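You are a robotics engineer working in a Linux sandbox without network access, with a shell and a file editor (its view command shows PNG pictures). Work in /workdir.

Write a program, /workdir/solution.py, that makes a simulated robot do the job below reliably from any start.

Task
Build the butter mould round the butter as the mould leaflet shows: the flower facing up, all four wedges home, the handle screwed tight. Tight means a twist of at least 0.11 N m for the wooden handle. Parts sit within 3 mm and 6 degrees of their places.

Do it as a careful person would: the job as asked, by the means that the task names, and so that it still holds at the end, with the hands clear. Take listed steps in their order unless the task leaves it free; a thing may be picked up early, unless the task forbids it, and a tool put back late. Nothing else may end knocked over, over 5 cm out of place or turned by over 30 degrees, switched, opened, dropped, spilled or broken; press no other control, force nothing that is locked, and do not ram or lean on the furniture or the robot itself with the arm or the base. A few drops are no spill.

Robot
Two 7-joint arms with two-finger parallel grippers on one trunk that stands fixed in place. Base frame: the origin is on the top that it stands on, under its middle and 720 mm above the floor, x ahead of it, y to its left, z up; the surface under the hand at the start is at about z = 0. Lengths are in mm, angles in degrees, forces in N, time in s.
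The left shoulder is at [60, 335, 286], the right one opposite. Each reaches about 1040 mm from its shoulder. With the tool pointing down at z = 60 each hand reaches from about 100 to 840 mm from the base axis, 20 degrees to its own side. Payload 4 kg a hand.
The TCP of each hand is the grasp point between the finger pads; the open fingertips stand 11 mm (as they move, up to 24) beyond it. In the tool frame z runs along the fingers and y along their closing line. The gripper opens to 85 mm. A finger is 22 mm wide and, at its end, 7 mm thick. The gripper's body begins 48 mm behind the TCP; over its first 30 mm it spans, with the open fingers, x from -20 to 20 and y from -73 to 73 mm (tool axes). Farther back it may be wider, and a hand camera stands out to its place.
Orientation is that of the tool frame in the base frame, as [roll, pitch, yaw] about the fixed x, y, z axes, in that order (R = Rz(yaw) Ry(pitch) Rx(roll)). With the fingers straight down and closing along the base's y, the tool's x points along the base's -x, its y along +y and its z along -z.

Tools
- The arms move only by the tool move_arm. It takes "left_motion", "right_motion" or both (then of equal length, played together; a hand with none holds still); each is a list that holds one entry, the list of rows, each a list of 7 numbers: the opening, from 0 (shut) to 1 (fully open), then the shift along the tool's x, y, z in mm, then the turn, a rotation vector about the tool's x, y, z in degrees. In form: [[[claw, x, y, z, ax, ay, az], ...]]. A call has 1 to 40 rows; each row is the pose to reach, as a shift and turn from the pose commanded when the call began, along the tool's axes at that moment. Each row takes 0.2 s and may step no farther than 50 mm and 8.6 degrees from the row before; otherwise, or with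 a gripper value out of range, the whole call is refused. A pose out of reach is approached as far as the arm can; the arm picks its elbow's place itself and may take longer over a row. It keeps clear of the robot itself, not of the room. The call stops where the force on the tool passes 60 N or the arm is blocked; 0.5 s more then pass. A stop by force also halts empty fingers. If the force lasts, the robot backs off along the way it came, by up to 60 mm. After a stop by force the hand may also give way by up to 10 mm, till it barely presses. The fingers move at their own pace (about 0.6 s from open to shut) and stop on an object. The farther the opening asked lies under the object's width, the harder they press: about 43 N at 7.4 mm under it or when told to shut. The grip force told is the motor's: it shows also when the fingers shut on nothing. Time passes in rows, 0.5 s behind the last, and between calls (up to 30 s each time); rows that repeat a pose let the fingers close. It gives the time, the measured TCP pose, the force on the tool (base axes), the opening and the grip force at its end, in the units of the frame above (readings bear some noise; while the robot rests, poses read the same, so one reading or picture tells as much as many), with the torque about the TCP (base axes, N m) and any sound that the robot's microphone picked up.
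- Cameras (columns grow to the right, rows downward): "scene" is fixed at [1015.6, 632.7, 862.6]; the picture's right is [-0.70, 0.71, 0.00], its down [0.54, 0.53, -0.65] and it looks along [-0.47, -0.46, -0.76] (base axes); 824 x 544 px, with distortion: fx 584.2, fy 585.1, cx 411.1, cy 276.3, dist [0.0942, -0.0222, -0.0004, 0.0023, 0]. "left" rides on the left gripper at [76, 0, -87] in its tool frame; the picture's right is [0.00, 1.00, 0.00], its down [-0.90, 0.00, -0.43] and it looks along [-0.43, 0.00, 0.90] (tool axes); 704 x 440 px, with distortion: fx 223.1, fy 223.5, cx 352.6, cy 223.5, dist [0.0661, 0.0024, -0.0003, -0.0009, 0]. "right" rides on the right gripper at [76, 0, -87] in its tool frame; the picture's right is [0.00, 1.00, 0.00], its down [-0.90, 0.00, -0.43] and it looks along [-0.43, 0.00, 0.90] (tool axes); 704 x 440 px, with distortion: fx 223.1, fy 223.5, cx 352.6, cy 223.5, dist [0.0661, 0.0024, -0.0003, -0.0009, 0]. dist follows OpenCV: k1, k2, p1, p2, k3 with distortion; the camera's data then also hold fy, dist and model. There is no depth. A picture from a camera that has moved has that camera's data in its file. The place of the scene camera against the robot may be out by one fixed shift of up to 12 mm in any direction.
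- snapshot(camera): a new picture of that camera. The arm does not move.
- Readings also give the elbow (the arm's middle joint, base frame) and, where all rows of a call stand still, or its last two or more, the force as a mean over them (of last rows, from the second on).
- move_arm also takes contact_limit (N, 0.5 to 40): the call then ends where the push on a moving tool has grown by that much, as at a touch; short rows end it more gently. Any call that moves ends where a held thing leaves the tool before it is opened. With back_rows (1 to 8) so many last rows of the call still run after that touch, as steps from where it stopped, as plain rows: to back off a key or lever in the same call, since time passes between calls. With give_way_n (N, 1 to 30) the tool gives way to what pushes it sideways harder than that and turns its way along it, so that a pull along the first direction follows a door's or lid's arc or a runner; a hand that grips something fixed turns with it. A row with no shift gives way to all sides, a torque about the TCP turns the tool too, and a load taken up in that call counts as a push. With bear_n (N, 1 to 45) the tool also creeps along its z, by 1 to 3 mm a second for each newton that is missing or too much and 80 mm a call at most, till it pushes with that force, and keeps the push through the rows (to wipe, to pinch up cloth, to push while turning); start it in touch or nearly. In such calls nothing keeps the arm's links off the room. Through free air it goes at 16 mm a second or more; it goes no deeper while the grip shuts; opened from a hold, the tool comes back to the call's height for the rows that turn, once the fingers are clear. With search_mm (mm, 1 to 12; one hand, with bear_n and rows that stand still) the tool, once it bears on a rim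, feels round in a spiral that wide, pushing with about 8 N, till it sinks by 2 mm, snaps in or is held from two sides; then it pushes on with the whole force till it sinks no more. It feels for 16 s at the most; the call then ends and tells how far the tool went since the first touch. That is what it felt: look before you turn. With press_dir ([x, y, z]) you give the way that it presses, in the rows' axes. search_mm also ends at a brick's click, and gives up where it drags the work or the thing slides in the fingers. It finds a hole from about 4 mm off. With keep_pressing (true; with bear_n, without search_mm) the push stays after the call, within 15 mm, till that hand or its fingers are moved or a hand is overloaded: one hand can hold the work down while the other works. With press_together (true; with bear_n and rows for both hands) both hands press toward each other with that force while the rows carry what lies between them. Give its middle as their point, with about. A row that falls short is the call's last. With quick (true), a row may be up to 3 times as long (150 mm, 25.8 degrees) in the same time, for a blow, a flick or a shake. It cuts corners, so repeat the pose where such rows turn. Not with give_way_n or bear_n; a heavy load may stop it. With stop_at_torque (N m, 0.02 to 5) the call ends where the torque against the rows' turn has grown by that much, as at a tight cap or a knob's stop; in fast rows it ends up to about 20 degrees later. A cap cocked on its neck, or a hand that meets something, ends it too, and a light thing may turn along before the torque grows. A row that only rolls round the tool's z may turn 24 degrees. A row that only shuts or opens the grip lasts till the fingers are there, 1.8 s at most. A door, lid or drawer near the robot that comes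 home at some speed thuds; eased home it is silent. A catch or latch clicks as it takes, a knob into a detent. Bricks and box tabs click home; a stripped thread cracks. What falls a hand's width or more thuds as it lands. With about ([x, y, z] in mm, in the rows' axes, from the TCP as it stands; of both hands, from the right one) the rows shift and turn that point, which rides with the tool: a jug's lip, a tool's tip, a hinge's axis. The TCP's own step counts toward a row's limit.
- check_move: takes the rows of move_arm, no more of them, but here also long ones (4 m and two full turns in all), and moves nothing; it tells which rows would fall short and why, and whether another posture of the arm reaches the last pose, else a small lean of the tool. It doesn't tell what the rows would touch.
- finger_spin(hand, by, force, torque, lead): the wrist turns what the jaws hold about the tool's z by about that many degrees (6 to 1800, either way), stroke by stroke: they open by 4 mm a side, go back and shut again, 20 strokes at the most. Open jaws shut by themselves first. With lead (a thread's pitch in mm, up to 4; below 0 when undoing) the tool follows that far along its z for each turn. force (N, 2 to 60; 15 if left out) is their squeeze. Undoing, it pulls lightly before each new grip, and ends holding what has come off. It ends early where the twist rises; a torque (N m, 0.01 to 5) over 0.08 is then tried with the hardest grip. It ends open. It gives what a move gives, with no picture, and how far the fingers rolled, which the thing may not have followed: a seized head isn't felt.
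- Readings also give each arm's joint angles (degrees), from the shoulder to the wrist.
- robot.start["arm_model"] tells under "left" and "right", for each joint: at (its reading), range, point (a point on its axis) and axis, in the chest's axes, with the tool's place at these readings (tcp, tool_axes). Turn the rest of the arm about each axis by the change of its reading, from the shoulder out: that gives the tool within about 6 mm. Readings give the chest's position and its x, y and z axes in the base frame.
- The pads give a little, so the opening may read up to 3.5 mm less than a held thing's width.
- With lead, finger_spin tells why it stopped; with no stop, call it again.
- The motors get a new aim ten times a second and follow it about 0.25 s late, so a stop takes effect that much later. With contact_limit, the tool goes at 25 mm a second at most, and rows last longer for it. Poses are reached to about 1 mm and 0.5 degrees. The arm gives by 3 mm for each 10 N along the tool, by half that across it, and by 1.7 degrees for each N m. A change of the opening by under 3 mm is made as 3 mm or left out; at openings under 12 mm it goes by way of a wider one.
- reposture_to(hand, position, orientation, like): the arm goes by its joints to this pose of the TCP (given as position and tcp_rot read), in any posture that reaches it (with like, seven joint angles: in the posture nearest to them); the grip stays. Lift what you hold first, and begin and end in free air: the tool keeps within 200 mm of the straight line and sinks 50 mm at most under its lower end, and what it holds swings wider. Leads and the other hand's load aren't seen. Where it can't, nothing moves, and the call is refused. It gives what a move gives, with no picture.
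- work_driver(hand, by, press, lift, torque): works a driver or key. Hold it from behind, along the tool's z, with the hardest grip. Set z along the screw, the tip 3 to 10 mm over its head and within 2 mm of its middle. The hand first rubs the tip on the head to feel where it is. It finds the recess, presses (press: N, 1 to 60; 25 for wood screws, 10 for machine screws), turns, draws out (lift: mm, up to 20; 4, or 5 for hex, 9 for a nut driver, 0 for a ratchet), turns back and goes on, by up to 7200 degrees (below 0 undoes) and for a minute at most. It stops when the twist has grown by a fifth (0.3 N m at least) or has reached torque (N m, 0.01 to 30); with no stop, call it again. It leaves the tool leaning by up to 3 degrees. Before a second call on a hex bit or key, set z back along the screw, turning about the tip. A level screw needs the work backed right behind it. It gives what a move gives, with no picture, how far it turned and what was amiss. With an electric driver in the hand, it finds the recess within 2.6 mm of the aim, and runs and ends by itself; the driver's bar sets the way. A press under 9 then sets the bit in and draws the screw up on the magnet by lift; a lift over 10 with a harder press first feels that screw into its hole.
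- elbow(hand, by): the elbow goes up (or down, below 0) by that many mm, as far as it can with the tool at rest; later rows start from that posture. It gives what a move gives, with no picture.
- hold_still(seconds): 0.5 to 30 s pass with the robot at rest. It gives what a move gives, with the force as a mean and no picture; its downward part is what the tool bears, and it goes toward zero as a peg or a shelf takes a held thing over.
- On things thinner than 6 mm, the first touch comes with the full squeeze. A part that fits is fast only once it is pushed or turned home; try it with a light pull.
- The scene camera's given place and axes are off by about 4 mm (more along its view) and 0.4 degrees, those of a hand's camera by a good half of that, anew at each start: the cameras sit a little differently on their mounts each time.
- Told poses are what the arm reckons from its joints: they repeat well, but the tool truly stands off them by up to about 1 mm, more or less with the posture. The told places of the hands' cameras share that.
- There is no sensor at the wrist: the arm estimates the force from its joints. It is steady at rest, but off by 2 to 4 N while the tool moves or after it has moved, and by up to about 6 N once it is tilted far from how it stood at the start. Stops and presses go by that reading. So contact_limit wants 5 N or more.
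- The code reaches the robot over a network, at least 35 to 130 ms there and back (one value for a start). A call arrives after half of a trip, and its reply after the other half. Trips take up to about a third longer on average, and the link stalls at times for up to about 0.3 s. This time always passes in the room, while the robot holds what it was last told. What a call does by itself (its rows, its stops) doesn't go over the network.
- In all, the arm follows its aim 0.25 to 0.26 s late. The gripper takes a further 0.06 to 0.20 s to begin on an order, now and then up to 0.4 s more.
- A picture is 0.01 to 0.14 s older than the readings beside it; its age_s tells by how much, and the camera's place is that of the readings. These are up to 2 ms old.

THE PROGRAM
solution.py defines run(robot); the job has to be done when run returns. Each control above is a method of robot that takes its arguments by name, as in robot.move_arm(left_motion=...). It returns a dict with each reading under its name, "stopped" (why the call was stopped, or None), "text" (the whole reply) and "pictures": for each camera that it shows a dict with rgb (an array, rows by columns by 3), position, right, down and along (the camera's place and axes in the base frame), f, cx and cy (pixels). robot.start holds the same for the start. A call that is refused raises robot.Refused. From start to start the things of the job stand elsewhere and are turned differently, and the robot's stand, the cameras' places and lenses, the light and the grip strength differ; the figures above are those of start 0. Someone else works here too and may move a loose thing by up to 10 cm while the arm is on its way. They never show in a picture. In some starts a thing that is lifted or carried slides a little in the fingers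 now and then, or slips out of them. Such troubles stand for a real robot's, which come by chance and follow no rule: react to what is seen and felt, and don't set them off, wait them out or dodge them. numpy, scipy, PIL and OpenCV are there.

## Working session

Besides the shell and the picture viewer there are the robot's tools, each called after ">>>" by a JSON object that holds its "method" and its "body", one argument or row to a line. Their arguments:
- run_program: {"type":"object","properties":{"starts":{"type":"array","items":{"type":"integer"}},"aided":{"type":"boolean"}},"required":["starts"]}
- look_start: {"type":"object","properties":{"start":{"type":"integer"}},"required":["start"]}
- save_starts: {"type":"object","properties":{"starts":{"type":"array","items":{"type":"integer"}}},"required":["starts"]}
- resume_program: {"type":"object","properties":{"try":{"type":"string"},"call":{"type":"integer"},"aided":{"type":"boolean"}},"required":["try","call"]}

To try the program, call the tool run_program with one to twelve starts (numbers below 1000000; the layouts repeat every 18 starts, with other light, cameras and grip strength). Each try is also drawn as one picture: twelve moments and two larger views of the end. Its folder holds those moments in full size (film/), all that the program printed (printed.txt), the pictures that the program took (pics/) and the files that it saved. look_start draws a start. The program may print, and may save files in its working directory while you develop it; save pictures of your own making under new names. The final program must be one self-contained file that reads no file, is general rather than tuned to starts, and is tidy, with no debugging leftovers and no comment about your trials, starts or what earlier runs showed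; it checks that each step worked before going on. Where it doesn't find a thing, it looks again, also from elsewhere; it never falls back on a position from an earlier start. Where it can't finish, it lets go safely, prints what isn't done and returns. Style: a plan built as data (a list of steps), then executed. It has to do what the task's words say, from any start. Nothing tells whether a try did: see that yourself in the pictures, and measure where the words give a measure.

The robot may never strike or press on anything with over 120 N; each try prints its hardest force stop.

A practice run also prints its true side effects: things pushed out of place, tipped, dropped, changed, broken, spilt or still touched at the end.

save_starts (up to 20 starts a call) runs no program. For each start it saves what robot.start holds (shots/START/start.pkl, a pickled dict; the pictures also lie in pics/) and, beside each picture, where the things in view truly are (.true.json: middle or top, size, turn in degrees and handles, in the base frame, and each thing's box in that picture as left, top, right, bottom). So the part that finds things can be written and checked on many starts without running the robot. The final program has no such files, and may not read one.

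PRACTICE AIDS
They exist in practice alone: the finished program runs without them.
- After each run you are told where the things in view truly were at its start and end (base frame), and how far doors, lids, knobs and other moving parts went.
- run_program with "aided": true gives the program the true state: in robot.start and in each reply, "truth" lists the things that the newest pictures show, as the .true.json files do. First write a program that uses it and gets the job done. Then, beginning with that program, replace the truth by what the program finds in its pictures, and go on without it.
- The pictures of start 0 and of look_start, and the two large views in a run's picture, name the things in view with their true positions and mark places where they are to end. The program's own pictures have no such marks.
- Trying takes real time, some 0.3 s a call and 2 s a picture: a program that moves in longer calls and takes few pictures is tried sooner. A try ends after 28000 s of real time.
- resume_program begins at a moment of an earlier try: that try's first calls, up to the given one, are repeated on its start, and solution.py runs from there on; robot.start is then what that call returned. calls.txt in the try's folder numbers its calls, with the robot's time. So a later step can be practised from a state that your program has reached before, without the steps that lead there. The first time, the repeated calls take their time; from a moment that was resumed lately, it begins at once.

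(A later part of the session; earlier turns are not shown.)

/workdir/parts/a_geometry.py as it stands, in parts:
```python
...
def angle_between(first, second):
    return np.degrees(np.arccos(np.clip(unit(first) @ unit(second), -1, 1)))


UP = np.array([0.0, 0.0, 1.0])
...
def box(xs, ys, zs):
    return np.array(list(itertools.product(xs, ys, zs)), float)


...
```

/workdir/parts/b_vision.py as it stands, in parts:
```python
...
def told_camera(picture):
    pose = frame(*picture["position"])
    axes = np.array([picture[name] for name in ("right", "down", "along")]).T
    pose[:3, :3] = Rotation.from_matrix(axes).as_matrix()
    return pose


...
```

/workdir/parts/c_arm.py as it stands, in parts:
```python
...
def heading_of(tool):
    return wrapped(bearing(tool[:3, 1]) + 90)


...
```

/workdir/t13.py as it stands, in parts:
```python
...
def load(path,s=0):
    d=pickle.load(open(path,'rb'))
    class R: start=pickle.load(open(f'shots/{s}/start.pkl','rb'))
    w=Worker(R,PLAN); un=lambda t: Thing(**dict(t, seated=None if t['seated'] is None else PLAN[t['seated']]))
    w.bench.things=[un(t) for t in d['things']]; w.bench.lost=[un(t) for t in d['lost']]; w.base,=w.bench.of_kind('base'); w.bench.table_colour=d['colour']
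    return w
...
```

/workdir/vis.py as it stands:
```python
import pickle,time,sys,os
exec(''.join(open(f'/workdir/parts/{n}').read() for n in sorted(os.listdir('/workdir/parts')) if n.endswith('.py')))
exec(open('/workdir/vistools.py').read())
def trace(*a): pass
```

>>> {"method": "run_program", "body": {
  "starts": [206,207,208,209,210,211,212,213,214,215,216,217]
}}

```text
start 206: the program ran to its end; ended at 677 s after 334 calls; force stops 0; side effects: none; picture: runs/049_start206/film.png
truly, at the start (base frame, mm): mould end middle [482.0, -50.0, 46.0], turned 164.0 degrees; mould side middle [597.0, -84.0, 43.0], turned 74.0 degrees; mould end middle [424.0, -33.0, 46.0], turned 164.0 degrees; mould side middle [539.0, -67.0, 43.0], turned 74.0 degrees; locking wedge middle [600.0, 383.0, 47.0], turned 91.0 degrees; locking wedge middle [600.0, 429.0, 47.0], turned 91.0 degrees; locking wedge middle [599.0, 475.0, 47.0], turned 91.0 degrees; locking wedge middle [599.0, 521.0, 47.0], turned 91.0 degrees; flower plate middle [659.0, 303.0, 8.0], turned 62.0 degrees; cold butter block middle [503.0, 451.0, 29.0], turned -179.0 degrees; mould lid middle [502.0, 536.0, 32.0], turned -179.0 degrees; wooden handle middle [673.0, 557.0, 17.0], turned -48.0 degrees; butter board middle [495.0, 451.0, 21.0], turned 91.0 degrees; mould base middle [500.0, 200.0, 15.0], turned 90.0 degrees; mould leaflet middle [246.0, 215.0, 133.0], turned 89.0 degrees; mould wall board middle [515.0, -60.0, 5.0], turned 74.0 degrees
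truly, at the end (base frame, mm): mould end middle [500.0, 140.0, 60.0], turned -91.0 degrees; mould side middle [537.0, 200.0, 63.0], turned 90.0 degrees; mould end middle [501.0, 260.0, 60.0], turned -91.0 degrees; mould side middle [464.0, 201.0, 63.0], turned 90.0 degrees; locking wedge middle [551.0, 259.0, 80.0], turned 89.0 degrees; locking wedge middle [551.0, 139.0, 80.0], turned 90.0 degrees; locking wedge middle [450.0, 260.0, 80.0], turned 90.0 degrees; locking wedge middle [449.0, 141.0, 80.0], turned 89.0 degrees; flower plate middle [500.0, 200.0, 38.0], turned -90.0 degrees; cold butter block middle [499.0, 200.0, 65.0], turned 90.0 degrees; mould lid middle [500.0, 200.0, 105.0], turned 89.0 degrees; wooden handle middle [500.0, 201.0, 140.0], turned -38.0 degrees; butter board middle [495.0, 451.0, 21.0], turned 91.0 degrees; mould base middle [500.0, 200.0, 15.0], turned 90.0 degrees; mould leaflet middle [246.0, 215.0, 133.0], turned 89.0 degrees
The mould is built.

start 207: the program ran to its end; ended at 667 s after 326 calls; force stops 0; side effects: none; picture: runs/049_start207/film.png
truly, at the start (base frame, mm): mould end middle [484.0, -70.0, 46.0], turned -166.0 degrees; mould side middle [601.0, -41.0, 43.0], turned 104.0 degrees; mould end middle [426.0, -84.0, 46.0], turned -166.0 degrees; mould side middle [542.0, -55.0, 43.0], turned 104.0 degrees; locking wedge middle [622.0, 409.0, 47.0], turned 94.0 degrees; locking wedge middle [619.0, 454.0, 47.0], turned 94.0 degrees; locking wedge middle [616.0, 500.0, 47.0], turned 94.0 degrees; locking wedge middle [613.0, 546.0, 47.0], turned 94.0 degrees; flower plate middle [527.0, 386.0, 18.0], turned -176.0 degrees; cold butter block middle [521.0, 471.0, 29.0], turned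 -176.0 degrees; mould lid middle [515.0, 555.0, 32.0], turned -176.0 degrees; wooden handle middle [287.0, 588.0, 17.0], turned 135.0 degrees; butter board middle [513.0, 470.0, 21.0], turned 94.0 degrees; mould leaflet middle [255.0, 223.0, 133.0], turned 90.0 degrees; mould wall board middle [518.0, -61.0, 5.0], turned 104.0 degrees; mould base middle [500.0, 200.0, 15.0], turned 90.0 degrees
truly, at the end (base frame, mm): mould end middle [500.0, 260.0, 60.0], turned -90.0 degrees; mould side middle [536.0, 200.0, 63.0], turned 90.0 degrees; mould end middle [500.0, 140.0, 60.0], turned -90.0 degrees; mould side middle [464.0, 201.0, 63.0], turned 90.0 degrees; locking wedge middle [551.0, 259.0, 80.0], turned 90.0 degrees; locking wedge middle [550.0, 139.0, 80.0], turned 89.0 degrees; locking wedge middle [449.0, 259.0, 80.0], turned 90.0 degrees; locking wedge middle [449.0, 140.0, 80.0], turned 89.0 degrees; mould lid middle [500.0, 200.0, 105.0], turned 89.0 degrees; wooden handle middle [500.0, 200.0, 140.0], turned 63.0 degrees; butter board middle [513.0, 470.0, 21.0], turned 94.0 degrees; mould leaflet middle [255.0, 223.0, 133.0], turned 90.0 degrees; mould base middle [500.0, 200.0, 15.0], turned 90.0 degrees
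The mould is built.

start 208: the program ran to its end; ended at 661 s after 317 calls; force stops 0; side effects: none; picture: runs/049_start208/film.png
truly, at the start (base frame, mm): mould end middle [474.0, -64.0, 46.0], turned -174.0 degrees; mould side middle [593.0, -52.0, 43.0], turned 96.0 degrees; mould end middle [414.0, -70.0, 46.0], turned -174.0 degrees; mould side middle [533.0, -58.0, 43.0], turned 96.0 degrees; locking wedge middle [610.0, 409.0, 47.0], turned 95.0 degrees; locking wedge middle [606.0, 455.0, 47.0], turned 95.0 degrees; locking wedge middle [602.0, 501.0, 47.0], turned 95.0 degrees; locking wedge middle [597.0, 547.0, 47.0], turned 95.0 degrees; flower plate middle [664.0, 183.0, 8.0], turned 31.0 degrees; cold butter block middle [507.0, 469.0, 29.0], turned -175.0 degrees; mould lid middle [499.0, 554.0, 32.0], turned -175.0 degrees; wooden handle middle [288.0, 627.0, 17.0], turned -59.0 degrees; butter board middle [499.0, 469.0, 21.0], turned 95.0 degrees; mould base middle [500.0, 200.0, 15.0], turned 90.0 degrees; mould wall board middle [508.0, -61.0, 5.0], turned 96.0 degrees; mould leaflet middle [246.0, 214.0, 133.0], turned 89.0 degrees
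truly, at the end (base frame, mm): mould end middle [500.0, 260.0, 60.0], turned -91.0 degrees; mould side middle [536.0, 199.0, 63.0], turned 89.0 degrees; mould end middle [499.0, 140.0, 60.0], turned -91.0 degrees; mould side middle [463.0, 200.0, 63.0], turned 89.0 degrees; locking wedge middle [551.0, 259.0, 80.0], turned 89.0 degrees; locking wedge middle [550.0, 139.0, 80.0], turned 89.0 degrees; locking wedge middle [450.0, 260.0, 80.0], turned 89.0 degrees; locking wedge middle [449.0, 140.0, 80.0], turned 89.0 degrees; mould lid middle [499.0, 200.0, 105.0], turned 88.0 degrees; wooden handle middle [499.0, 200.0, 140.0], turned 86.0 degrees; butter board middle [499.0, 469.0, 21.0], turned 95.0 degrees; mould base middle [500.0, 200.0, 15.0], turned 90.0 degrees; mould leaflet middle [246.0, 214.0, 133.0], turned 89.0 degrees
The mould is built.

start 209: the program ran to its end; ended at 662 s after 327 calls; force stops 0; side effects: none; picture: runs/049_start209/film.png
truly, at the start (base frame, mm): mould end middle [484.0, -54.0, 46.0], turned 168.0 degrees; mould side middle [601.0, -80.0, 43.0], turned 78.0 degrees; mould end middle [425.0, -41.0, 46.0], turned 168.0 degrees; mould side middle [542.0, -67.0, 43.0], turned 78.0 degrees; locking wedge middle [605.0, 399.0, 47.0], turned 91.0 degrees; locking wedge middle [605.0, 445.0, 47.0], turned 91.0 degrees; locking wedge middle [604.0, 491.0, 47.0], turned 91.0 degrees; locking wedge middle [603.0, 537.0, 47.0], turned 91.0 degrees; flower plate middle [672.0, 229.0, 8.0], turned -134.0 degrees; cold butter block middle [507.0, 466.0, 29.0], turned -179.0 degrees; mould lid middle [506.0, 551.0, 32.0], turned -179.0 degrees; wooden handle middle [689.0, 378.0, 17.0], turned 61.0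 degrees; mould leaflet middle [245.0, 224.0, 133.0], turned 89.0 degrees; butter board middle [499.0, 466.0, 21.0], turned 91.0 degrees; mould base middle [500.0, 200.0, 15.0], turned 90.0 degrees; mould wall board middle [518.0, -62.0, 5.0], turned 78.0 degrees
truly, at the end (base frame, mm): mould end middle [499.0, 140.0, 60.0], turned -90.0 degrees; mould side middle [536.0, 200.0, 63.0], turned 90.0 degrees; mould end middle [500.0, 260.0, 60.0], turned -91.0 degrees; mould side middle [463.0, 201.0, 63.0], turned 89.0 degrees; locking wedge middle [551.0, 259.0, 80.0], turned 89.0 degrees; locking wedge middle [550.0, 140.0, 80.0], turned 90.0 degrees; locking wedge middle [450.0, 261.0, 80.0], turned 89.0 degrees; locking wedge middle [449.0, 141.0, 80.0], turned 89.0 degrees; flower plate middle [500.0, 200.0, 38.0], turned 90.0 degrees; mould lid middle [499.0, 200.0, 105.0], turned 89.0 degrees; wooden handle middle [499.0, 200.0, 140.0], turned 16.0 degrees; butter board middle [499.0, 466.0, 21.0], turned 91.0 degrees; mould base middle [500.0, 200.0, 15.0], turned 90.0 degrees; mould leaflet middle [245.0, 224.0, 133.0], turned 89.0 degrees
The mould is built.

start 210: the program ran to its end; ended at 1543 s after 693 calls; force stops 0; side effects: none; picture: runs/049_start210/film.png
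truly, at the start (base frame, mm): mould end middle [487.0, -44.0, 46.0], turned 174.0 degrees; mould side middle [606.0, -56.0, 43.0], turned 84.0 degrees; mould end middle [427.0, -38.0, 46.0], turned 174.0 degrees; mould side middle [546.0, -50.0, 43.0], turned 84.0 degrees; locking wedge middle [615.0, 396.0, 47.0], turned 90.0 degrees; locking wedge middle [615.0, 442.0, 47.0], turned 90.0 degrees; locking wedge middle [615.0, 488.0, 47.0], turned 90.0 degrees; locking wedge middle [615.0, 534.0, 47.0], turned 90.0 degrees; flower plate middle [576.0, 683.0, 8.0], turned -121.0 degrees; cold butter block middle [518.0, 465.0, 29.0], turned 180.0 degrees; mould lid middle [518.0, 550.0, 32.0], turned 180.0 degrees; wooden handle middle [328.0, 483.0, 17.0], turned 56.0 degrees; butter board middle [510.0, 465.0, 21.0], turned 90.0 degrees; mould leaflet middle [249.0, 239.0, 133.0], turned 94.0 degrees; mould base middle [500.0, 200.0, 15.0], turned 90.0 degrees; mould wall board middle [521.0, -48.0, 5.0], turned 84.0 degrees
truly, at the end (base frame, mm): mould end middle [480.0, 236.0, 60.0], turned -82.0 degrees; mould side middle [453.0, 173.0, 63.0], turned 98.0 degrees; mould end middle [496.0, 118.0, 60.0], turned 97.0 degrees; mould side middle [524.0, 181.0, 63.0], turned -82.0 degrees; locking wedge middle [531.0, 243.0, 80.0], turned 97.0 degrees; locking wedge middle [547.0, 124.0, 80.0], turned 97.0 degrees; locking wedge middle [430.0, 229.0, 80.0], turned 98.0 degrees; locking wedge middle [446.0, 111.0, 80.0], turned 97.0 degrees; mould lid middle [488.0, 176.0, 105.0], turned 97.0 degrees; wooden handle middle [488.0, 176.0, 140.0], turned 121.0 degrees; butter board middle [510.0, 465.0, 21.0], turned 90.0 degrees; mould leaflet middle [249.0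, 238.0, 133.0], turned 94.0 degrees; mould base middle [488.0, 177.0, 15.0], turned 98.0 degrees
Setback: the plate has slipped.
Setback: the side has slipped.
Setback: the side is not where it was.
Setback: the base is not where it was.
The mould is built.

start 211: the program ran to its end; ended at 918 s after 450 calls; force stops 0; side effects: none; picture: runs/049_start211/film.png
truly, at the start (base frame, mm): mould end middle [474.0, -59.0, 46.0], turned -180.0 degrees; mould side middle [594.0, -58.0, 43.0], turned 90.0 degrees; mould end middle [414.0, -60.0, 46.0], turned -180.0 degrees; mould side middle [534.0, -59.0, 43.0], turned 90.0 degrees; locking wedge middle [615.0, 396.0, 47.0], turned 90.0 degrees; locking wedge middle [615.0, 442.0, 47.0], turned 90.0 degrees; locking wedge middle [615.0, 488.0, 47.0], turned 90.0 degrees; locking wedge middle [615.0, 534.0, 47.0], turned 90.0 degrees; flower plate middle [518.0, 380.0, 18.0], turned 180.0 degrees; cold butter block middle [518.0, 465.0, 29.0], turned 180.0 degrees; mould lid middle [518.0, 550.0, 32.0], turned 180.0 degrees; wooden handle middle [349.0, 436.0, 17.0], turned 92.0 degrees; mould wall board middle [509.0, -59.0, 5.0], turned 90.0 degrees; mould leaflet middle [253.0, 215.0, 133.0], turned 87.0 degrees; butter board middle [510.0, 465.0, 21.0], turned 90.0 degrees; mould base middle [500.0, 200.0, 15.0], turned 90.0 degrees
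truly, at the end (base frame, mm): mould end middle [501.0, 260.0, 60.0], turned -91.0 degrees; mould side middle [537.0, 199.0, 63.0], turned 89.0 degrees; mould end middle [500.0, 140.0, 60.0], turned -91.0 degrees; mould side middle [464.0, 200.0, 63.0], turned 90.0 degrees; locking wedge middle [552.0, 259.0, 80.0], turned 89.0 degrees; locking wedge middle [551.0, 140.0, 80.0], turned 89.0 degrees; locking wedge middle [450.0, 260.0, 80.0], turned 89.0 degrees; locking wedge middle [449.0, 140.0, 80.0], turned 89.0 degrees; mould lid middle [500.0, 199.0, 105.0], turned 89.0 degrees; wooden handle middle [500.0, 199.0, 140.0], turned -74.0 degrees; butter board middle [510.0, 465.0, 21.0], turned 90.0 degrees; mould base middle [500.0, 200.0, 15.0], turned 90.0 degrees; mould leaflet middle [253.0, 213.0, 133.0], turned 86.0 degrees
Setback: the wedge is not where it was.
Setback: the lid has slipped.
Setback: the lid has slipped.
Setback: the handle has slipped.
The mould is built.

start 212: the program ran to its end; ended at 2797 s after 1122 calls; force stops 0; side effects: none; picture: runs/049_start212/film.png
truly, at the start (base frame, mm): mould end middle [474.0, -62.0, 46.0], turned 174.0 degrees; mould side middle [594.0, -74.0, 43.0], turned 84.0 degrees; mould end middle [415.0, -56.0, 46.0], turned 174.0 degrees; mould side middle [534.0, -68.0, 43.0], turned 84.0 degrees; locking wedge middle [615.0, 396.0, 47.0], turned 90.0 degrees; locking wedge middle [615.0, 442.0, 47.0], turned 90.0 degrees; locking wedge middle [615.0, 488.0, 47.0], turned 90.0 degrees; locking wedge middle [615.0, 534.0, 47.0], turned 90.0 degrees; flower plate middle [665.0, 243.0, 8.0], turned -85.0 degrees; cold butter block middle [518.0, 465.0, 29.0], turned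 180.0 degrees; mould lid middle [518.0, 550.0, 32.0], turned 180.0 degrees; wooden handle middle [504.0, 659.0, 17.0], turned 95.0 degrees; mould leaflet middle [252.0, 237.0, 133.0], turned 89.0 degrees; mould wall board middle [509.0, -65.0, 5.0], turned 84.0 degrees; butter board middle [510.0, 465.0, 21.0], turned 90.0 degrees; mould base middle [500.0, 200.0, 15.0], turned 90.0 degrees
truly, at the end (base frame, mm): mould end middle [501.0, 260.0, 60.0], turned -90.0 degrees; mould side middle [537.0, 200.0, 63.0], turned -90.0 degrees; mould end middle [501.0, 140.0, 60.0], turned -90.0 degrees; mould side middle [464.0, 199.0, 63.0], turned 91.0 degrees; locking wedge middle [552.0, 261.0, 80.0], turned 90.0 degrees; locking wedge middle [551.0, 139.0, 80.0], turned 90.0 degrees; locking wedge middle [450.0, 260.0, 80.0], turned 91.0 degrees; locking wedge middle [650.0, 502.0, 8.0], turned 95.0 degrees; cold butter block middle [500.0, 198.0, 65.0], turned 90.0 degrees; mould lid middle [519.0, 550.0, 32.0], turned 180.0 degrees; wooden handle middle [504.0, 659.0, 17.0], turned 95.0 degrees; butter board middle [510.0, 465.0, 21.0], turned 90.0 degrees; mould base middle [500.0, 200.0, 15.0], turned 90.0 degrees; mould leaflet middle [230.0, 217.0, 133.0], turned 96.0 degrees
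Setback: the side has slipped.
Setback: the arm was stopped in row 2 (left hand): the arm was blocked (upper arm on something outside); the commanded pose is now the measured one.
Setback: the arm was stopped in row 4 (left hand): the arm was blocked (upper arm on something outside); the commanded pose is now the measured one.
Setback: the arm was stopped in row 2 (left hand): the arm was blocked (upper arm on something outside); the commanded pose is now the measured one.
Setback: the arm was stopped in row 22 (left hand): the arm was blocked (upper arm on something outside); the commanded pose is now the measured one.
Setback: the arm was stopped in row 2 (left hand): the arm was blocked (upper arm on something outside); the commanded pose is now the measured one.
Setback: the wedge has slipped.
Setback: the wedge has slipped.
Setback: the wedge has slipped.
Setback: the near right wedge does not go into its place.
Setback: the wedge is not where it was.
Setback: the wedge is not where it was.
Setback: the wedge is not where it was.
Setback: the wedge is not where it was.
Setback: the fingers missed the wedge.
Setback: the wedge cannot be gripped where it lies.
Setback: the fingers did not get to the wedge.
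Setback: the wedge is not where it was.
Setback: the wedge cannot be gripped where it lies.
Setback: the fingers missed the wedge.
Setback: the wedge cannot be gripped where it lies.
Setback: the wedge cannot be gripped where it lies.
Setback: the wedge cannot be gripped where it lies.
Setback: the wedge cannot be gripped where it lies.
Not done: near right wedge, lid, handle.

start 213: the program ran to its end; ended at 694 s after 337 calls; force stops 0; side effects: none; picture: runs/049_start213/film.png
truly, at the start (base frame, mm): mould end middle [471.0, -70.0, 46.0], turned 173.0 degrees; mould side middle [591.0, -83.0, 43.0], turned 83.0 degrees; mould end middle [412.0, -63.0, 46.0], turned 173.0 degrees; mould side middle [531.0, -77.0, 43.0], turned 83.0 degrees; locking wedge middle [614.0, 379.0, 47.0], turned 88.0 degrees; locking wedge middle [616.0, 425.0, 47.0], turned 88.0 degrees; locking wedge middle [617.0, 471.0, 47.0], turned 88.0 degrees; locking wedge middle [618.0, 517.0, 47.0], turned 88.0 degrees; flower plate middle [517.0, 366.0, 18.0], turned 178.0 degrees; cold butter block middle [519.0, 451.0, 29.0], turned 178.0 degrees; mould lid middle [522.0, 535.0, 32.0], turned 178.0 degrees; wooden handle middle [427.0, 394.0, 27.0], turned 3.0 degrees; mould leaflet middle [243.0, 216.0, 133.0], turned 86.0 degrees; butter board middle [511.0, 451.0, 21.0], turned 88.0 degrees; mould base middle [500.0, 200.0, 15.0], turned 90.0 degrees; mould wall board middle [506.0, -74.0, 5.0], turned 83.0 degrees
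truly, at the end (base frame, mm): mould end middle [501.0, 260.0, 60.0], turned -90.0 degrees; mould side middle [536.0, 200.0, 63.0], turned 90.0 degrees; mould end middle [500.0, 140.0, 60.0], turned -90.0 degrees; mould side middle [464.0, 201.0, 63.0], turned 90.0 degrees; locking wedge middle [551.0, 260.0, 80.0], turned 89.0 degrees; locking wedge middle [551.0, 139.0, 80.0], turned 90.0 degrees; locking wedge middle [450.0, 261.0, 80.0], turned 90.0 degrees; locking wedge middle [449.0, 140.0, 80.0], turned 90.0 degrees; cold butter block middle [500.0, 199.0, 65.0], turned 90.0 degrees; mould lid middle [500.0, 200.0, 105.0], turned 89.0 degrees; wooden handle middle [500.0, 200.0, 140.0], turned -50.0 degrees; butter board middle [511.0, 451.0, 21.0], turned 88.0 degrees; mould base middle [500.0, 200.0, 15.0], turned 90.0 degrees; mould leaflet middle [243.0, 216.0, 133.0], turned 86.0 degrees
The mould is built.

start 214: the program ran to its end; ended at 717 s after 360 calls; force stops 0; side effects: none; picture: runs/049_start214/film.png
truly, at the start (base frame, mm): mould end middle [470.0, -62.0, 46.0], turned 177.0 degrees; mould side middle [590.0, -68.0, 43.0], turned 87.0 degrees; mould end middle [410.0, -59.0, 46.0], turned 177.0 degrees; mould side middle [530.0, -65.0, 43.0], turned 87.0 degrees; locking wedge middle [612.0, 403.0, 47.0], turned 90.0 degrees; locking wedge middle [611.0, 449.0, 47.0], turned 90.0 degrees; locking wedge middle [611.0, 495.0, 47.0], turned 90.0 degrees; locking wedge middle [611.0, 541.0, 47.0], turned 90.0 degrees; flower plate middle [683.0, 289.0, 8.0], turned -68.0 degrees; cold butter block middle [514.0, 471.0, 29.0], turned -180.0 degrees; mould lid middle [514.0, 556.0, 32.0], turned -180.0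 degrees; wooden handle middle [615.0, 633.0, 17.0], turned 21.0 degrees; butter board middle [506.0, 471.0, 21.0], turned 90.0 degrees; mould leaflet middle [254.0, 214.0, 133.0], turned 90.0 degrees; mould wall board middle [505.0, -64.0, 5.0], turned 87.0 degrees; mould base middle [500.0, 200.0, 15.0], turned 90.0 degrees
truly, at the end (base frame, mm): mould end middle [500.0, 260.0, 60.0], turned -90.0 degrees; mould side middle [536.0, 199.0, 63.0], turned 90.0 degrees; mould end middle [499.0, 140.0, 60.0], turned -90.0 degrees; mould side middle [464.0, 201.0, 63.0], turned 90.0 degrees; locking wedge middle [551.0, 259.0, 80.0], turned 89.0 degrees; locking wedge middle [550.0, 139.0, 80.0], turned 89.0 degrees; locking wedge middle [450.0, 261.0, 80.0], turned 90.0 degrees; locking wedge middle [449.0, 140.0, 80.0], turned 89.0 degrees; mould lid middle [500.0, 200.0, 105.0], turned 89.0 degrees; wooden handle middle [500.0, 200.0, 140.0], turned -57.0 degrees; butter board middle [506.0, 471.0, 21.0], turned 90.0 degrees; mould base middle [500.0, 200.0, 15.0], turned 90.0 degrees; mould leaflet middle [254.0, 214.0, 133.0], turned 90.0 degrees
Setback: the handle is not where it was.
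The mould is built.

start 215: the program ran to its end; ended at 712 s after 341 calls; force stops 0; side effects: none; picture: runs/049_start215/film.png
truly, at the start (base frame, mm): mould end middle [490.0, -68.0, 46.0], turned 173.0 degrees; mould side middle [609.0, -83.0, 43.0], turned 83.0 degrees; mould end middle [430.0, -61.0, 46.0], turned 173.0 degrees; mould side middle [549.0, -76.0, 43.0], turned 83.0 degrees; locking wedge middle [620.0, 381.0, 47.0], turned 91.0 degrees; locking wedge middle [619.0, 427.0, 47.0], turned 91.0 degrees; locking wedge middle [618.0, 473.0, 47.0], turned 91.0 degrees; locking wedge middle [617.0, 519.0, 47.0], turned 91.0 degrees; flower plate middle [523.0, 363.0, 18.0], turned -179.0 degrees; cold butter block middle [521.0, 448.0, 29.0], turned -179.0 degrees; mould lid middle [520.0, 533.0, 32.0], turned -179.0 degrees; wooden handle middle [404.0, 385.0, 27.0], turned 59.0 degrees; butter board middle [513.0, 448.0, 21.0], turned 91.0 degrees; mould base middle [500.0, 200.0, 15.0], turned 90.0 degrees; mould wall board middle [524.0, -73.0, 5.0], turned 83.0 degrees; mould leaflet middle [250.0, 224.0, 133.0], turned 89.0 degrees
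truly, at the end (base frame, mm): mould end middle [500.0, 140.0, 60.0], turned -91.0 degrees; mould side middle [537.0, 201.0, 63.0], turned 89.0 degrees; mould end middle [501.0, 261.0, 60.0], turned -90.0 degrees; mould side middle [464.0, 202.0, 63.0], turned 90.0 degrees; locking wedge middle [551.0, 260.0, 80.0], turned 89.0 degrees; locking wedge middle [551.0, 140.0, 80.0], turned 89.0 degrees; locking wedge middle [450.0, 261.0, 80.0], turned 89.0 degrees; locking wedge middle [449.0, 141.0, 80.0], turned 89.0 degrees; cold butter block middle [499.0, 199.0, 65.0], turned 91.0 degrees; mould lid middle [501.0, 201.0, 105.0], turned 89.0 degrees; wooden handle middle [501.0, 201.0, 140.0], turned -54.0 degrees; butter board middle [513.0, 448.0, 21.0], turned 91.0 degrees; mould leaflet middle [250.0, 224.0, 133.0], turned 89.0 degrees; mould base middle [500.0, 200.0, 15.0], turned 90.0 degrees
The mould is built.

start 216: the program ran to its end; ended at 793 s after 403 calls; force stops 0; side effects: none; picture: runs/049_start216/film.png
truly, at the start (base frame, mm): mould end middle [483.0, -60.0, 46.0], turned 164.0 degrees; mould side middle [598.0, -92.0, 43.0], turned 74.0 degrees; mould end middle [425.0, -43.0, 46.0], turned 164.0 degrees; mould side middle [541.0, -76.0, 43.0], turned 74.0 degrees; locking wedge middle [609.0, 394.0, 47.0], turned 92.0 degrees; locking wedge middle [607.0, 440.0, 47.0], turned 92.0 degrees; locking wedge middle [605.0, 486.0, 47.0], turned 92.0 degrees; locking wedge middle [604.0, 532.0, 47.0], turned 92.0 degrees; flower plate middle [365.0, 507.0, 16.0], turned -97.0 degrees; cold butter block middle [509.0, 459.0, 29.0], turned -178.0 degrees; mould lid middle [506.0, 544.0, 32.0], turned -178.0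 degrees; wooden handle middle [619.0, 345.0, 27.0], turned 100.0 degrees; butter board middle [501.0, 459.0, 21.0], turned 92.0 degrees; mould wall board middle [517.0, -69.0, 5.0], turned 74.0 degrees; mould leaflet middle [246.0, 214.0, 133.0], turned 90.0 degrees; mould base middle [500.0, 200.0, 15.0], turned 90.0 degrees
truly, at the end (base frame, mm): mould end middle [500.0, 140.0, 60.0], turned -91.0 degrees; mould side middle [537.0, 199.0, 63.0], turned 89.0 degrees; mould end middle [501.0, 260.0, 60.0], turned -91.0 degrees; mould side middle [463.0, 200.0, 63.0], turned 89.0 degrees; locking wedge middle [552.0, 259.0, 80.0], turned 89.0 degrees; locking wedge middle [550.0, 139.0, 80.0], turned 89.0 degrees; locking wedge middle [450.0, 260.0, 80.0], turned 89.0 degrees; locking wedge middle [449.0, 140.0, 80.0], turned 89.0 degrees; cold butter block middle [501.0, 199.0, 65.0], turned 90.0 degrees; mould lid middle [500.0, 200.0, 105.0], turned 88.0 degrees; wooden handle middle [500.0, 200.0, 140.0], turned 16.0 degrees; butter board middle [501.0, 460.0, 21.0], turned 93.0 degrees; mould base middle [500.0, 200.0, 15.0], turned 90.0 degrees; mould leaflet middle [246.0, 214.0, 133.0], turned 90.0 degrees
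Setback: the near left wedge does not go into its place.
Setback: the fingers missed the wedge.
The mould is built.

start 217: the program ran to its end; ended at 1185 s after 578 calls; force stops 0; side effects: none; picture: runs/049_start217/film.png
truly, at the start (base frame, mm): mould end middle [484.0, -59.0, 46.0], turned -175.0 degrees; mould side middle [604.0, -50.0, 43.0], turned 95.0 degrees; mould end middle [424.0, -64.0, 46.0], turned -175.0 degrees; mould side middle [544.0, -54.0, 43.0], turned 95.0 degrees; locking wedge middle [615.0, 396.0, 47.0], turned 90.0 degrees; locking wedge middle [615.0, 442.0, 47.0], turned 90.0 degrees; locking wedge middle [615.0, 488.0, 47.0], turned 90.0 degrees; locking wedge middle [615.0, 534.0, 47.0], turned 90.0 degrees; flower plate middle [650.0, 277.0, 8.0], turned 70.0 degrees; cold butter block middle [518.0, 465.0, 29.0], turned 180.0 degrees; mould lid middle [518.0, 550.0, 32.0], turned 180.0 degrees; wooden handle middle [473.0, 610.0, 17.0], turned -104.0 degrees; butter board middle [510.0, 465.0, 21.0], turned 90.0 degrees; mould leaflet middle [245.0, 237.0, 133.0], turned 92.0 degrees; mould wall board middle [519.0, -56.0, 5.0], turned 95.0 degrees; mould base middle [500.0, 200.0, 15.0], turned 90.0 degrees
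truly, at the end (base frame, mm): mould end middle [501.0, 260.0, 60.0], turned -91.0 degrees; mould side middle [537.0, 200.0, 63.0], turned 89.0 degrees; mould end middle [500.0, 140.0, 60.0], turned -91.0 degrees; mould side middle [464.0, 202.0, 63.0], turned 89.0 degrees; locking wedge middle [551.0, 259.0, 80.0], turned 88.0 degrees; locking wedge middle [551.0, 140.0, 80.0], turned 89.0 degrees; locking wedge middle [450.0, 260.0, 80.0], turned -91.0 degrees; locking wedge middle [449.0, 140.0, 80.0], turned 89.0 degrees; mould lid middle [501.0, 201.0, 105.0], turned 88.0 degrees; wooden handle middle [501.0, 201.0, 140.0], turned -80.0 degrees; butter board middle [511.0, 465.0, 21.0], turned 90.0 degrees; mould leaflet middle [245.0, 237.0, 133.0], turned 92.0 degrees; mould base middle [500.0, 200.0, 15.0], turned 90.0 degrees
Setback: the end has slipped.
Setback: the end has slipped.
Setback: the near side does not sit in the fingers as it should.
Setback: the near left wedge does not go into its place.
Setback: the near left wedge does not go into its place.
Setback: the near left wedge does not go into its place.
The mould is built.
```

```bash
cd /workdir; cp solution.py final_049.py; ls runs/049_start212 runs/049_start212/film; ls runs/049_start212/pics | wc -l; head -c 1500 runs/049_start212/calls.txt; echo; grep -n -i "blocked" runs/049_start212/calls.txt | cut -c1-200
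```

```text
runs/049_start212:
calls.txt
film
film.png
pics
printed.txt
solution.py

runs/049_start212/film:
00_0s.png
01_51s.png
02_132s.png
03_216s.png
04_360s.png
05_572s.png
06_991s.png
07_1228s.png
08_1532s.png
09_1930s.png
10_2379s.png
11_2797s.png
684
1 0.9 s elbow
2 4.5 s move_arm
3 5.5 s move_arm
4 13.2 s reposture_to
5 16.8 s move_arm
6 16.9 s snapshot
7 19.2 s move_arm
8 19.2 s snapshot
9 21.5 s move_arm
10 21.6 s snapshot
11 23.9 s move_arm
12 24.0 s snapshot
13 27.4 s move_arm
14 27.5 s snapshot
15 30.0 s move_arm
16 30.1 s snapshot
17 32.8 s move_arm
18 32.9 s snapshot
19 35.1 s move_arm
20 35.2 s snapshot
21 38.9 s move_arm
22 38.9 s snapshot
23 42.6 s move_arm
24 42.7 s snapshot
25 46.1 s move_arm
26 46.2 s snapshot
27 49.9 s move_arm
28 51.3 s elbow
29 51.4 s snapshot
30 83.6 s move_arm
31 83.7 s snapshot
32 85.2 s move_arm
33 85.3 s snapshot
34 86.5 s move_arm
35 89.7 s move_arm
36 90.9 s move_arm
37 92.3 s move_arm
38 97.3 s move_arm
39 97.4 s snapshot
40 99.6 s move_arm
41 99.7 s snapshot
42 103.6 s move_arm
43 104.6 s move_arm
44 106.1 s move_arm
45 107.8 s move_arm
46 107.9 s snapshot
47 111.7 s move_arm
48 111.8 s snapshot
49 113.2 s move_arm
50 113.3 s snapshot
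51 114.5 s move_arm
52 117.7 s move_arm
53 119.3 s move_arm
54 120.7 s move_arm
55 125.2 s move_arm
56 125.3 s snapshot
57 127.5 s move_arm
58 127.6 s snapshot
59 130.9 s move_arm
60 132.1 s move_arm
61 133.7 s move_arm
62 135.3 s move_arm
63 135.3 s snapshot
64 139.3 s move_arm
65 139.4 s snapshot
66 140.9 s move_arm
67 141.0 s snapshot
68 142.3 s move_arm
69 144.7 s move_arm
70 146.3 s move_arm
71 147.7 s move_arm
72 151.4 s move_arm
73 151.5 s snapshot
74 153.8 s move_arm
75 153.8 s snapshot
76 160.1 s move_arm
77 161.1 s move_arm
78 162.6 s move
```

View /workdir/runs/049_start212/film.png

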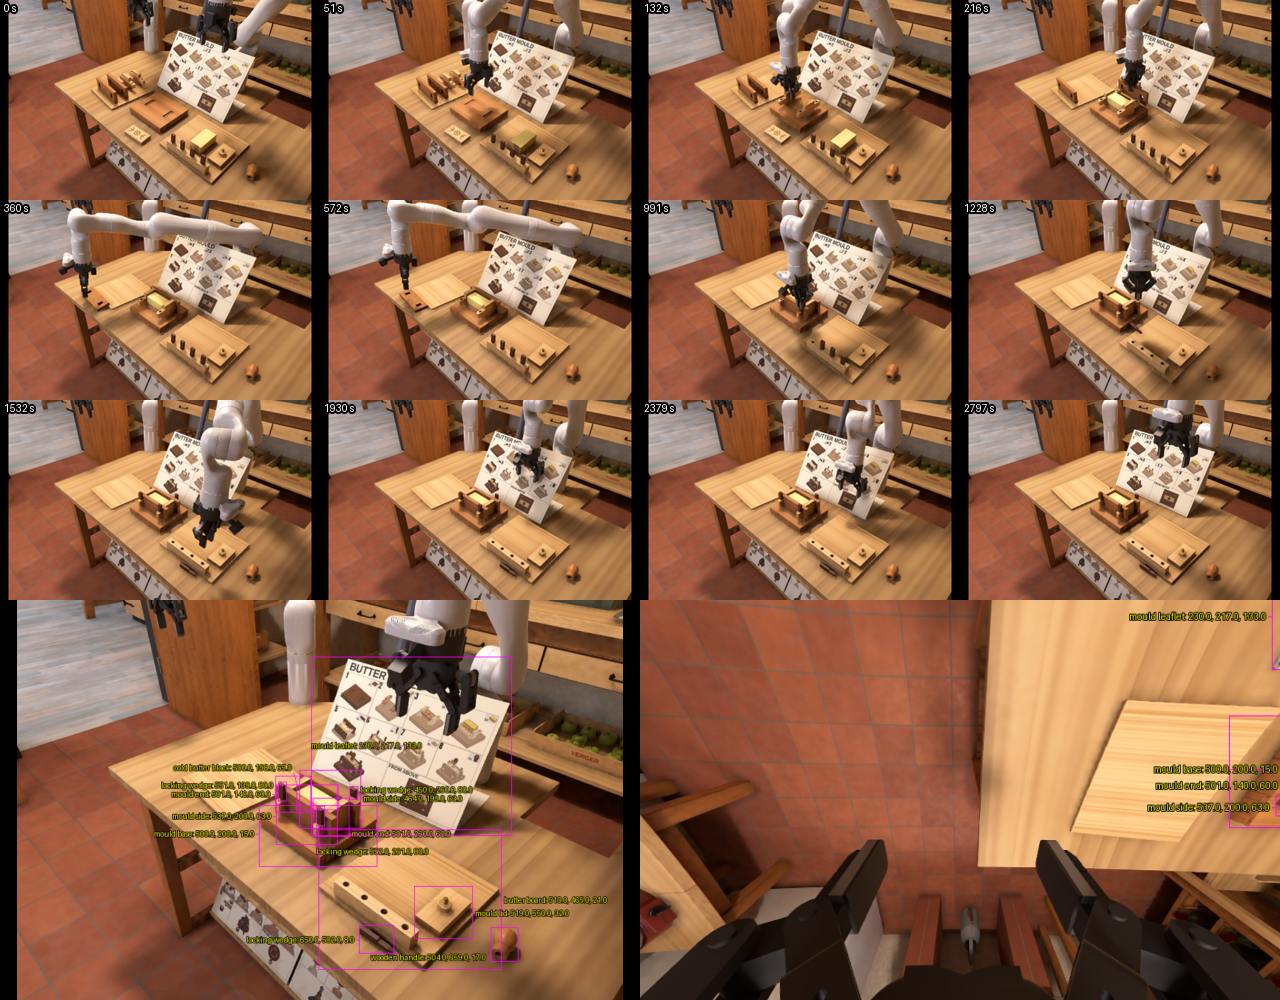

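```bash
cd /workdir && ls runs/049_start217/pics | head -6; cat runs/049_start217/pics/$(ls runs/049_start217/pics | grep json | sed -n 5p) | head -c 900; echo; cat > pl.py <<'E'
# pl.py run [from to]: the tool's place at each picture of a clean run
from vis import *
import glob,json
EYE=np.eye(4); EYE[:3,:3]=Rotation.from_matrix(np.array([[0,1,0],[-.9,0,-.43],[-.43,0,.9]]).T).as_matrix(); EYE[:3,3]=76,0,-87
def pics(d):
    out=[]
    for f in sorted(glob.glob(f'runs/{d}/pics/*left.json'),key=lambda f:int(os.path.basename(f).split('_')[0])):
        j=json.load(open(f)); out.append((int(os.path.basename(f).split('_')[0]),j,f[:-5]+'.png'))
    return out
if __name__=='__main__':
    lo,hi=map(int,sys.argv[2:4]) if sys.argv[2:] else (0,9999)
    for n,j,f in pics(sys.argv[1]):
        if lo<=n<=hi:
            t=told_camera(j)@inv(EYE); print(n,*t[:3,3].round().astype(int),f'h{heading_of(t):.0f}',f'l{angle_between(t[:3,2],-UP):.0f}',end=' | ')
E
python3 pl.py 049_start217 100 400
```

```text
000_left.json
000_left.png
000_right.json
000_right.png
000_scene.json
000_scene.png
{"position": [500.4, 455.9, 316.0], "right": [1.0, -0.0018, 0.0016], "down": [-0.0023, -0.9025, 0.4306], "along": [0.0006, -0.4306, -0.9025], "f": 223.1, "cx": 352.6, "cy": 223.5, "fy": 223.5, "dist": [0.0661, 0.0024, -0.0003, -0.0009, 0], "model": "radial", "age_s": 0.038}
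107 462 67 169 h90 l0 | 110 412 67 169 h-0 l0 | 112 471 -32 169 h0 l0 | 114 412 -42 169 h-90 l0 | 117 464 15 136 h-90 l0 | 119 421 -10 136 h0 l0 | 121 464 -36 136 h90 l0 | 124 390 22 151 h-62 l0 | 126 446 -11 125 h-63 l0 | 133 499 140 121 h-0 l1 | 135 500 139 96 h0 l1 | 140 456 106 134 h0 l0 | 143 665 213 81 h70 l0 | 145 651 277 63 h70 l0 | 152 500 200 145 h-90 l0 | 154 499 200 119 h-90 l0 | 159 465 245 133 h-90 l0 | 162 463 431 113 h-0 l0 | 164 518 466 87 h-0 l0 | 177 501 200 151 h-90 l0 | 179 500 199 130 h-89 l0 | 184 465 245 132 h-90 l0 | 186 546 230 131 h-90 l0 | 189 505 -1 143 h-86 l0 | 191 544 -53 118 h-86 l0 | 197 412 200 108 h-90 l1 | 201 485 -64 169 h-43 l0 | 206 492 15 169 h90 l0 | 208 441 15 169 h0 l0 | 211 501 -85 169 h0 l0 | 213 442 -95 169 h-90 l0 | 215 504 -40 130 h-90 l0 | 218 461 -66 129 h-0 l0 | 220 504 -91 129 h90 l0 | 222 422 -54 144 h-43 l0 | 224 487 -65 120 h-43 l0 | 231 412 200 107 h-90 l0 | 233 419 199 92 h-90 l0 | 237 420 199 88 h-90 l0 | 242 444 200 146 h-90 l0 | 250 429 246 135 h-90 l0 | 252 566 3 144 h-86 l0 | 254 605 -49 118 h-85 l0 | 260 589 201 108 h-90 l0 | 263 580 201 94 h-90 l0 | 267 581 200 88 h-90 l0 | 272 557 200 147 h-90 l0 | 279 502 245 135 h-90 l0 | 282 562 361 150 h0 l0 | 284 615 396 125 h0 l0 | 290 552 260 178 h-0 l0 | 292 552 260 156 h0 l2 | 297 506 225 154 h1 l0 | 300 521 305 153 h1 l0 | 302 555 419 150 h-11 l0 | 304 616 443 126 h-11 l0 | 310 550 140 179 h-0 l0 | 312 551 140 156 h1 l1 | 318 506 105 153 h0 l0 | 320 561 451 151 h2 l0 | 322 615 488 126 h2 l0 | 328 451 261 179 h-0 l0 | 330 451 260 155 h-0 l0 | 334 452 261 179 h-0 l1 | 337 451 260 155 h0 l0 | 341 452 260 179 h-0 l0 | 343 451 260 155 h-0 l0 | 347 452 261 179 h0 l0 | 349 452 260 155 h0 l1 | 355 618 489 188 h30 l0 | 358 613 490 192 h-179 l1 | 363 490 301 169 h90 l0 | 365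 440 302 170 h0 l0 | 368 500 202 169 h0 l0 | 370 440 192 170 h-90 l0 | 372 560 453 150 h1 l0 | 374 615 488 125 h1 l0 | 380 452 260 179 h0 l0 | 382 455 259 156 h1 l1 | 386 457 260 180 h0 l1 | 389 455 260 155 h1 l1 | 393 455 260 180 h0 l1 | 395 455 260 155 h1 l1 | 399 456 261 180 h0 l1 | 
```

```bash
cd /workdir && cat > cs.py <<'E'
# cs.py run [-cN] [-sWxH] [-bx0,y0,x1,y1] N...: pictures of a clean run
import cv2,sys,glob,numpy as np
d=sys.argv[1]; cols=3; size=(460,288); box=None; ims=[]
for a in sys.argv[2:]:
    if a.startswith('-c'): cols=int(a[2:])
    elif a.startswith('-s'): size=tuple(map(int,a[2:].split('x')))
    elif a.startswith('-b'): box=list(map(int,a[2:].split(','))) if a[2:] else None
    elif '_start' in a: d=a
    else:
        im=cv2.imread(f'runs/{d}/pics/{int(a):03d}_left.png')
        if box: im=im[box[1]:box[3],box[0]:box[2]]
        im=cv2.resize(im,size,interpolation=cv2.INTER_CUBIC); cv2.putText(im,a,(4,14),0,0.5,(0,255,0),1); ims.append(im)
while len(ims)%cols: ims.append(ims[0]*0)
cv2.imwrite('v/h.png',np.vstack([np.hstack(ims[i:i+cols]) for i in range(0,len(ims),cols)]))
E
python3 pl.py 049_start217 400 520; python3 cs.py 049_start217 -c3 -s420x350 -b232,110,472,310 330 331 332 333 349 382
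```

```text
401 455 260 156 h0 l1 | 406 620 489 188 h1 l0 | 412 475 320 168 h90 l0 | 414 425 321 169 h0 l0 | 416 484 220 169 h-0 l0 | 418 425 211 170 h-90 l0 | 420 562 454 151 h0 l0 | 422 617 489 126 h-0 l0 | 428 450 261 180 h-0 l0 | 430 454 261 157 h0 l1 | 435 456 261 181 h0 l1 | 437 454 261 157 h0 l1 | 441 455 261 181 h0 l1 | 443 455 260 156 h1 l1 | 447 456 261 181 h0 l1 | 449 455 260 157 h0 l1 | 454 619 488 190 h1 l0 | 460 492 341 168 h90 l0 | 462 442 341 169 h0 l0 | 464 502 241 169 h0 l0 | 466 442 232 169 h-90 l0 | 468 562 454 150 h0 l0 | 470 617 489 125 h0 l0 | 476 452 261 178 h-0 l1 | 478 453 261 157 h0 l0 | 484 406 226 154 h0 l0 | 486 569 490 150 h11 l0 | 488 616 535 124 h11 l0 | 494 451 141 179 h-1 l1 | 496 452 140 156 h-0 l0 | 500 452 140 180 h-1 l1 | 502 452 140 156 h-0 l0 | 507 406 105 154 h-0 l0 | 510 421 185 154 h-0 l0 | 512 461 130 155 h-0 l0 | 514 463 515 121 h-0 l0 | 516 518 551 95 h-0 l0 | [ WARN:0@0.021] global loadsave.cpp:275 findDecoder imread_('runs/049_start217/pics/331_left.png'): can't open/read file: check file path/integrity
Traceback (most recent call last):
  File "/workdir/cs.py", line 11, in <module>
    if box: im=im[box[1]:box[3],box[0]:box[2]]
               ~~^^^^^^^^^^^^^^^^^^^^^^^^^^^^^
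TypeError: 'NoneType' object is not subscriptable
```

```bash
cd /workdir && python3 cs.py 049_start217 -c3 -s420x350 -b232,110,472,310 328 330 349 382 401 478
```

```text
(no output)
```

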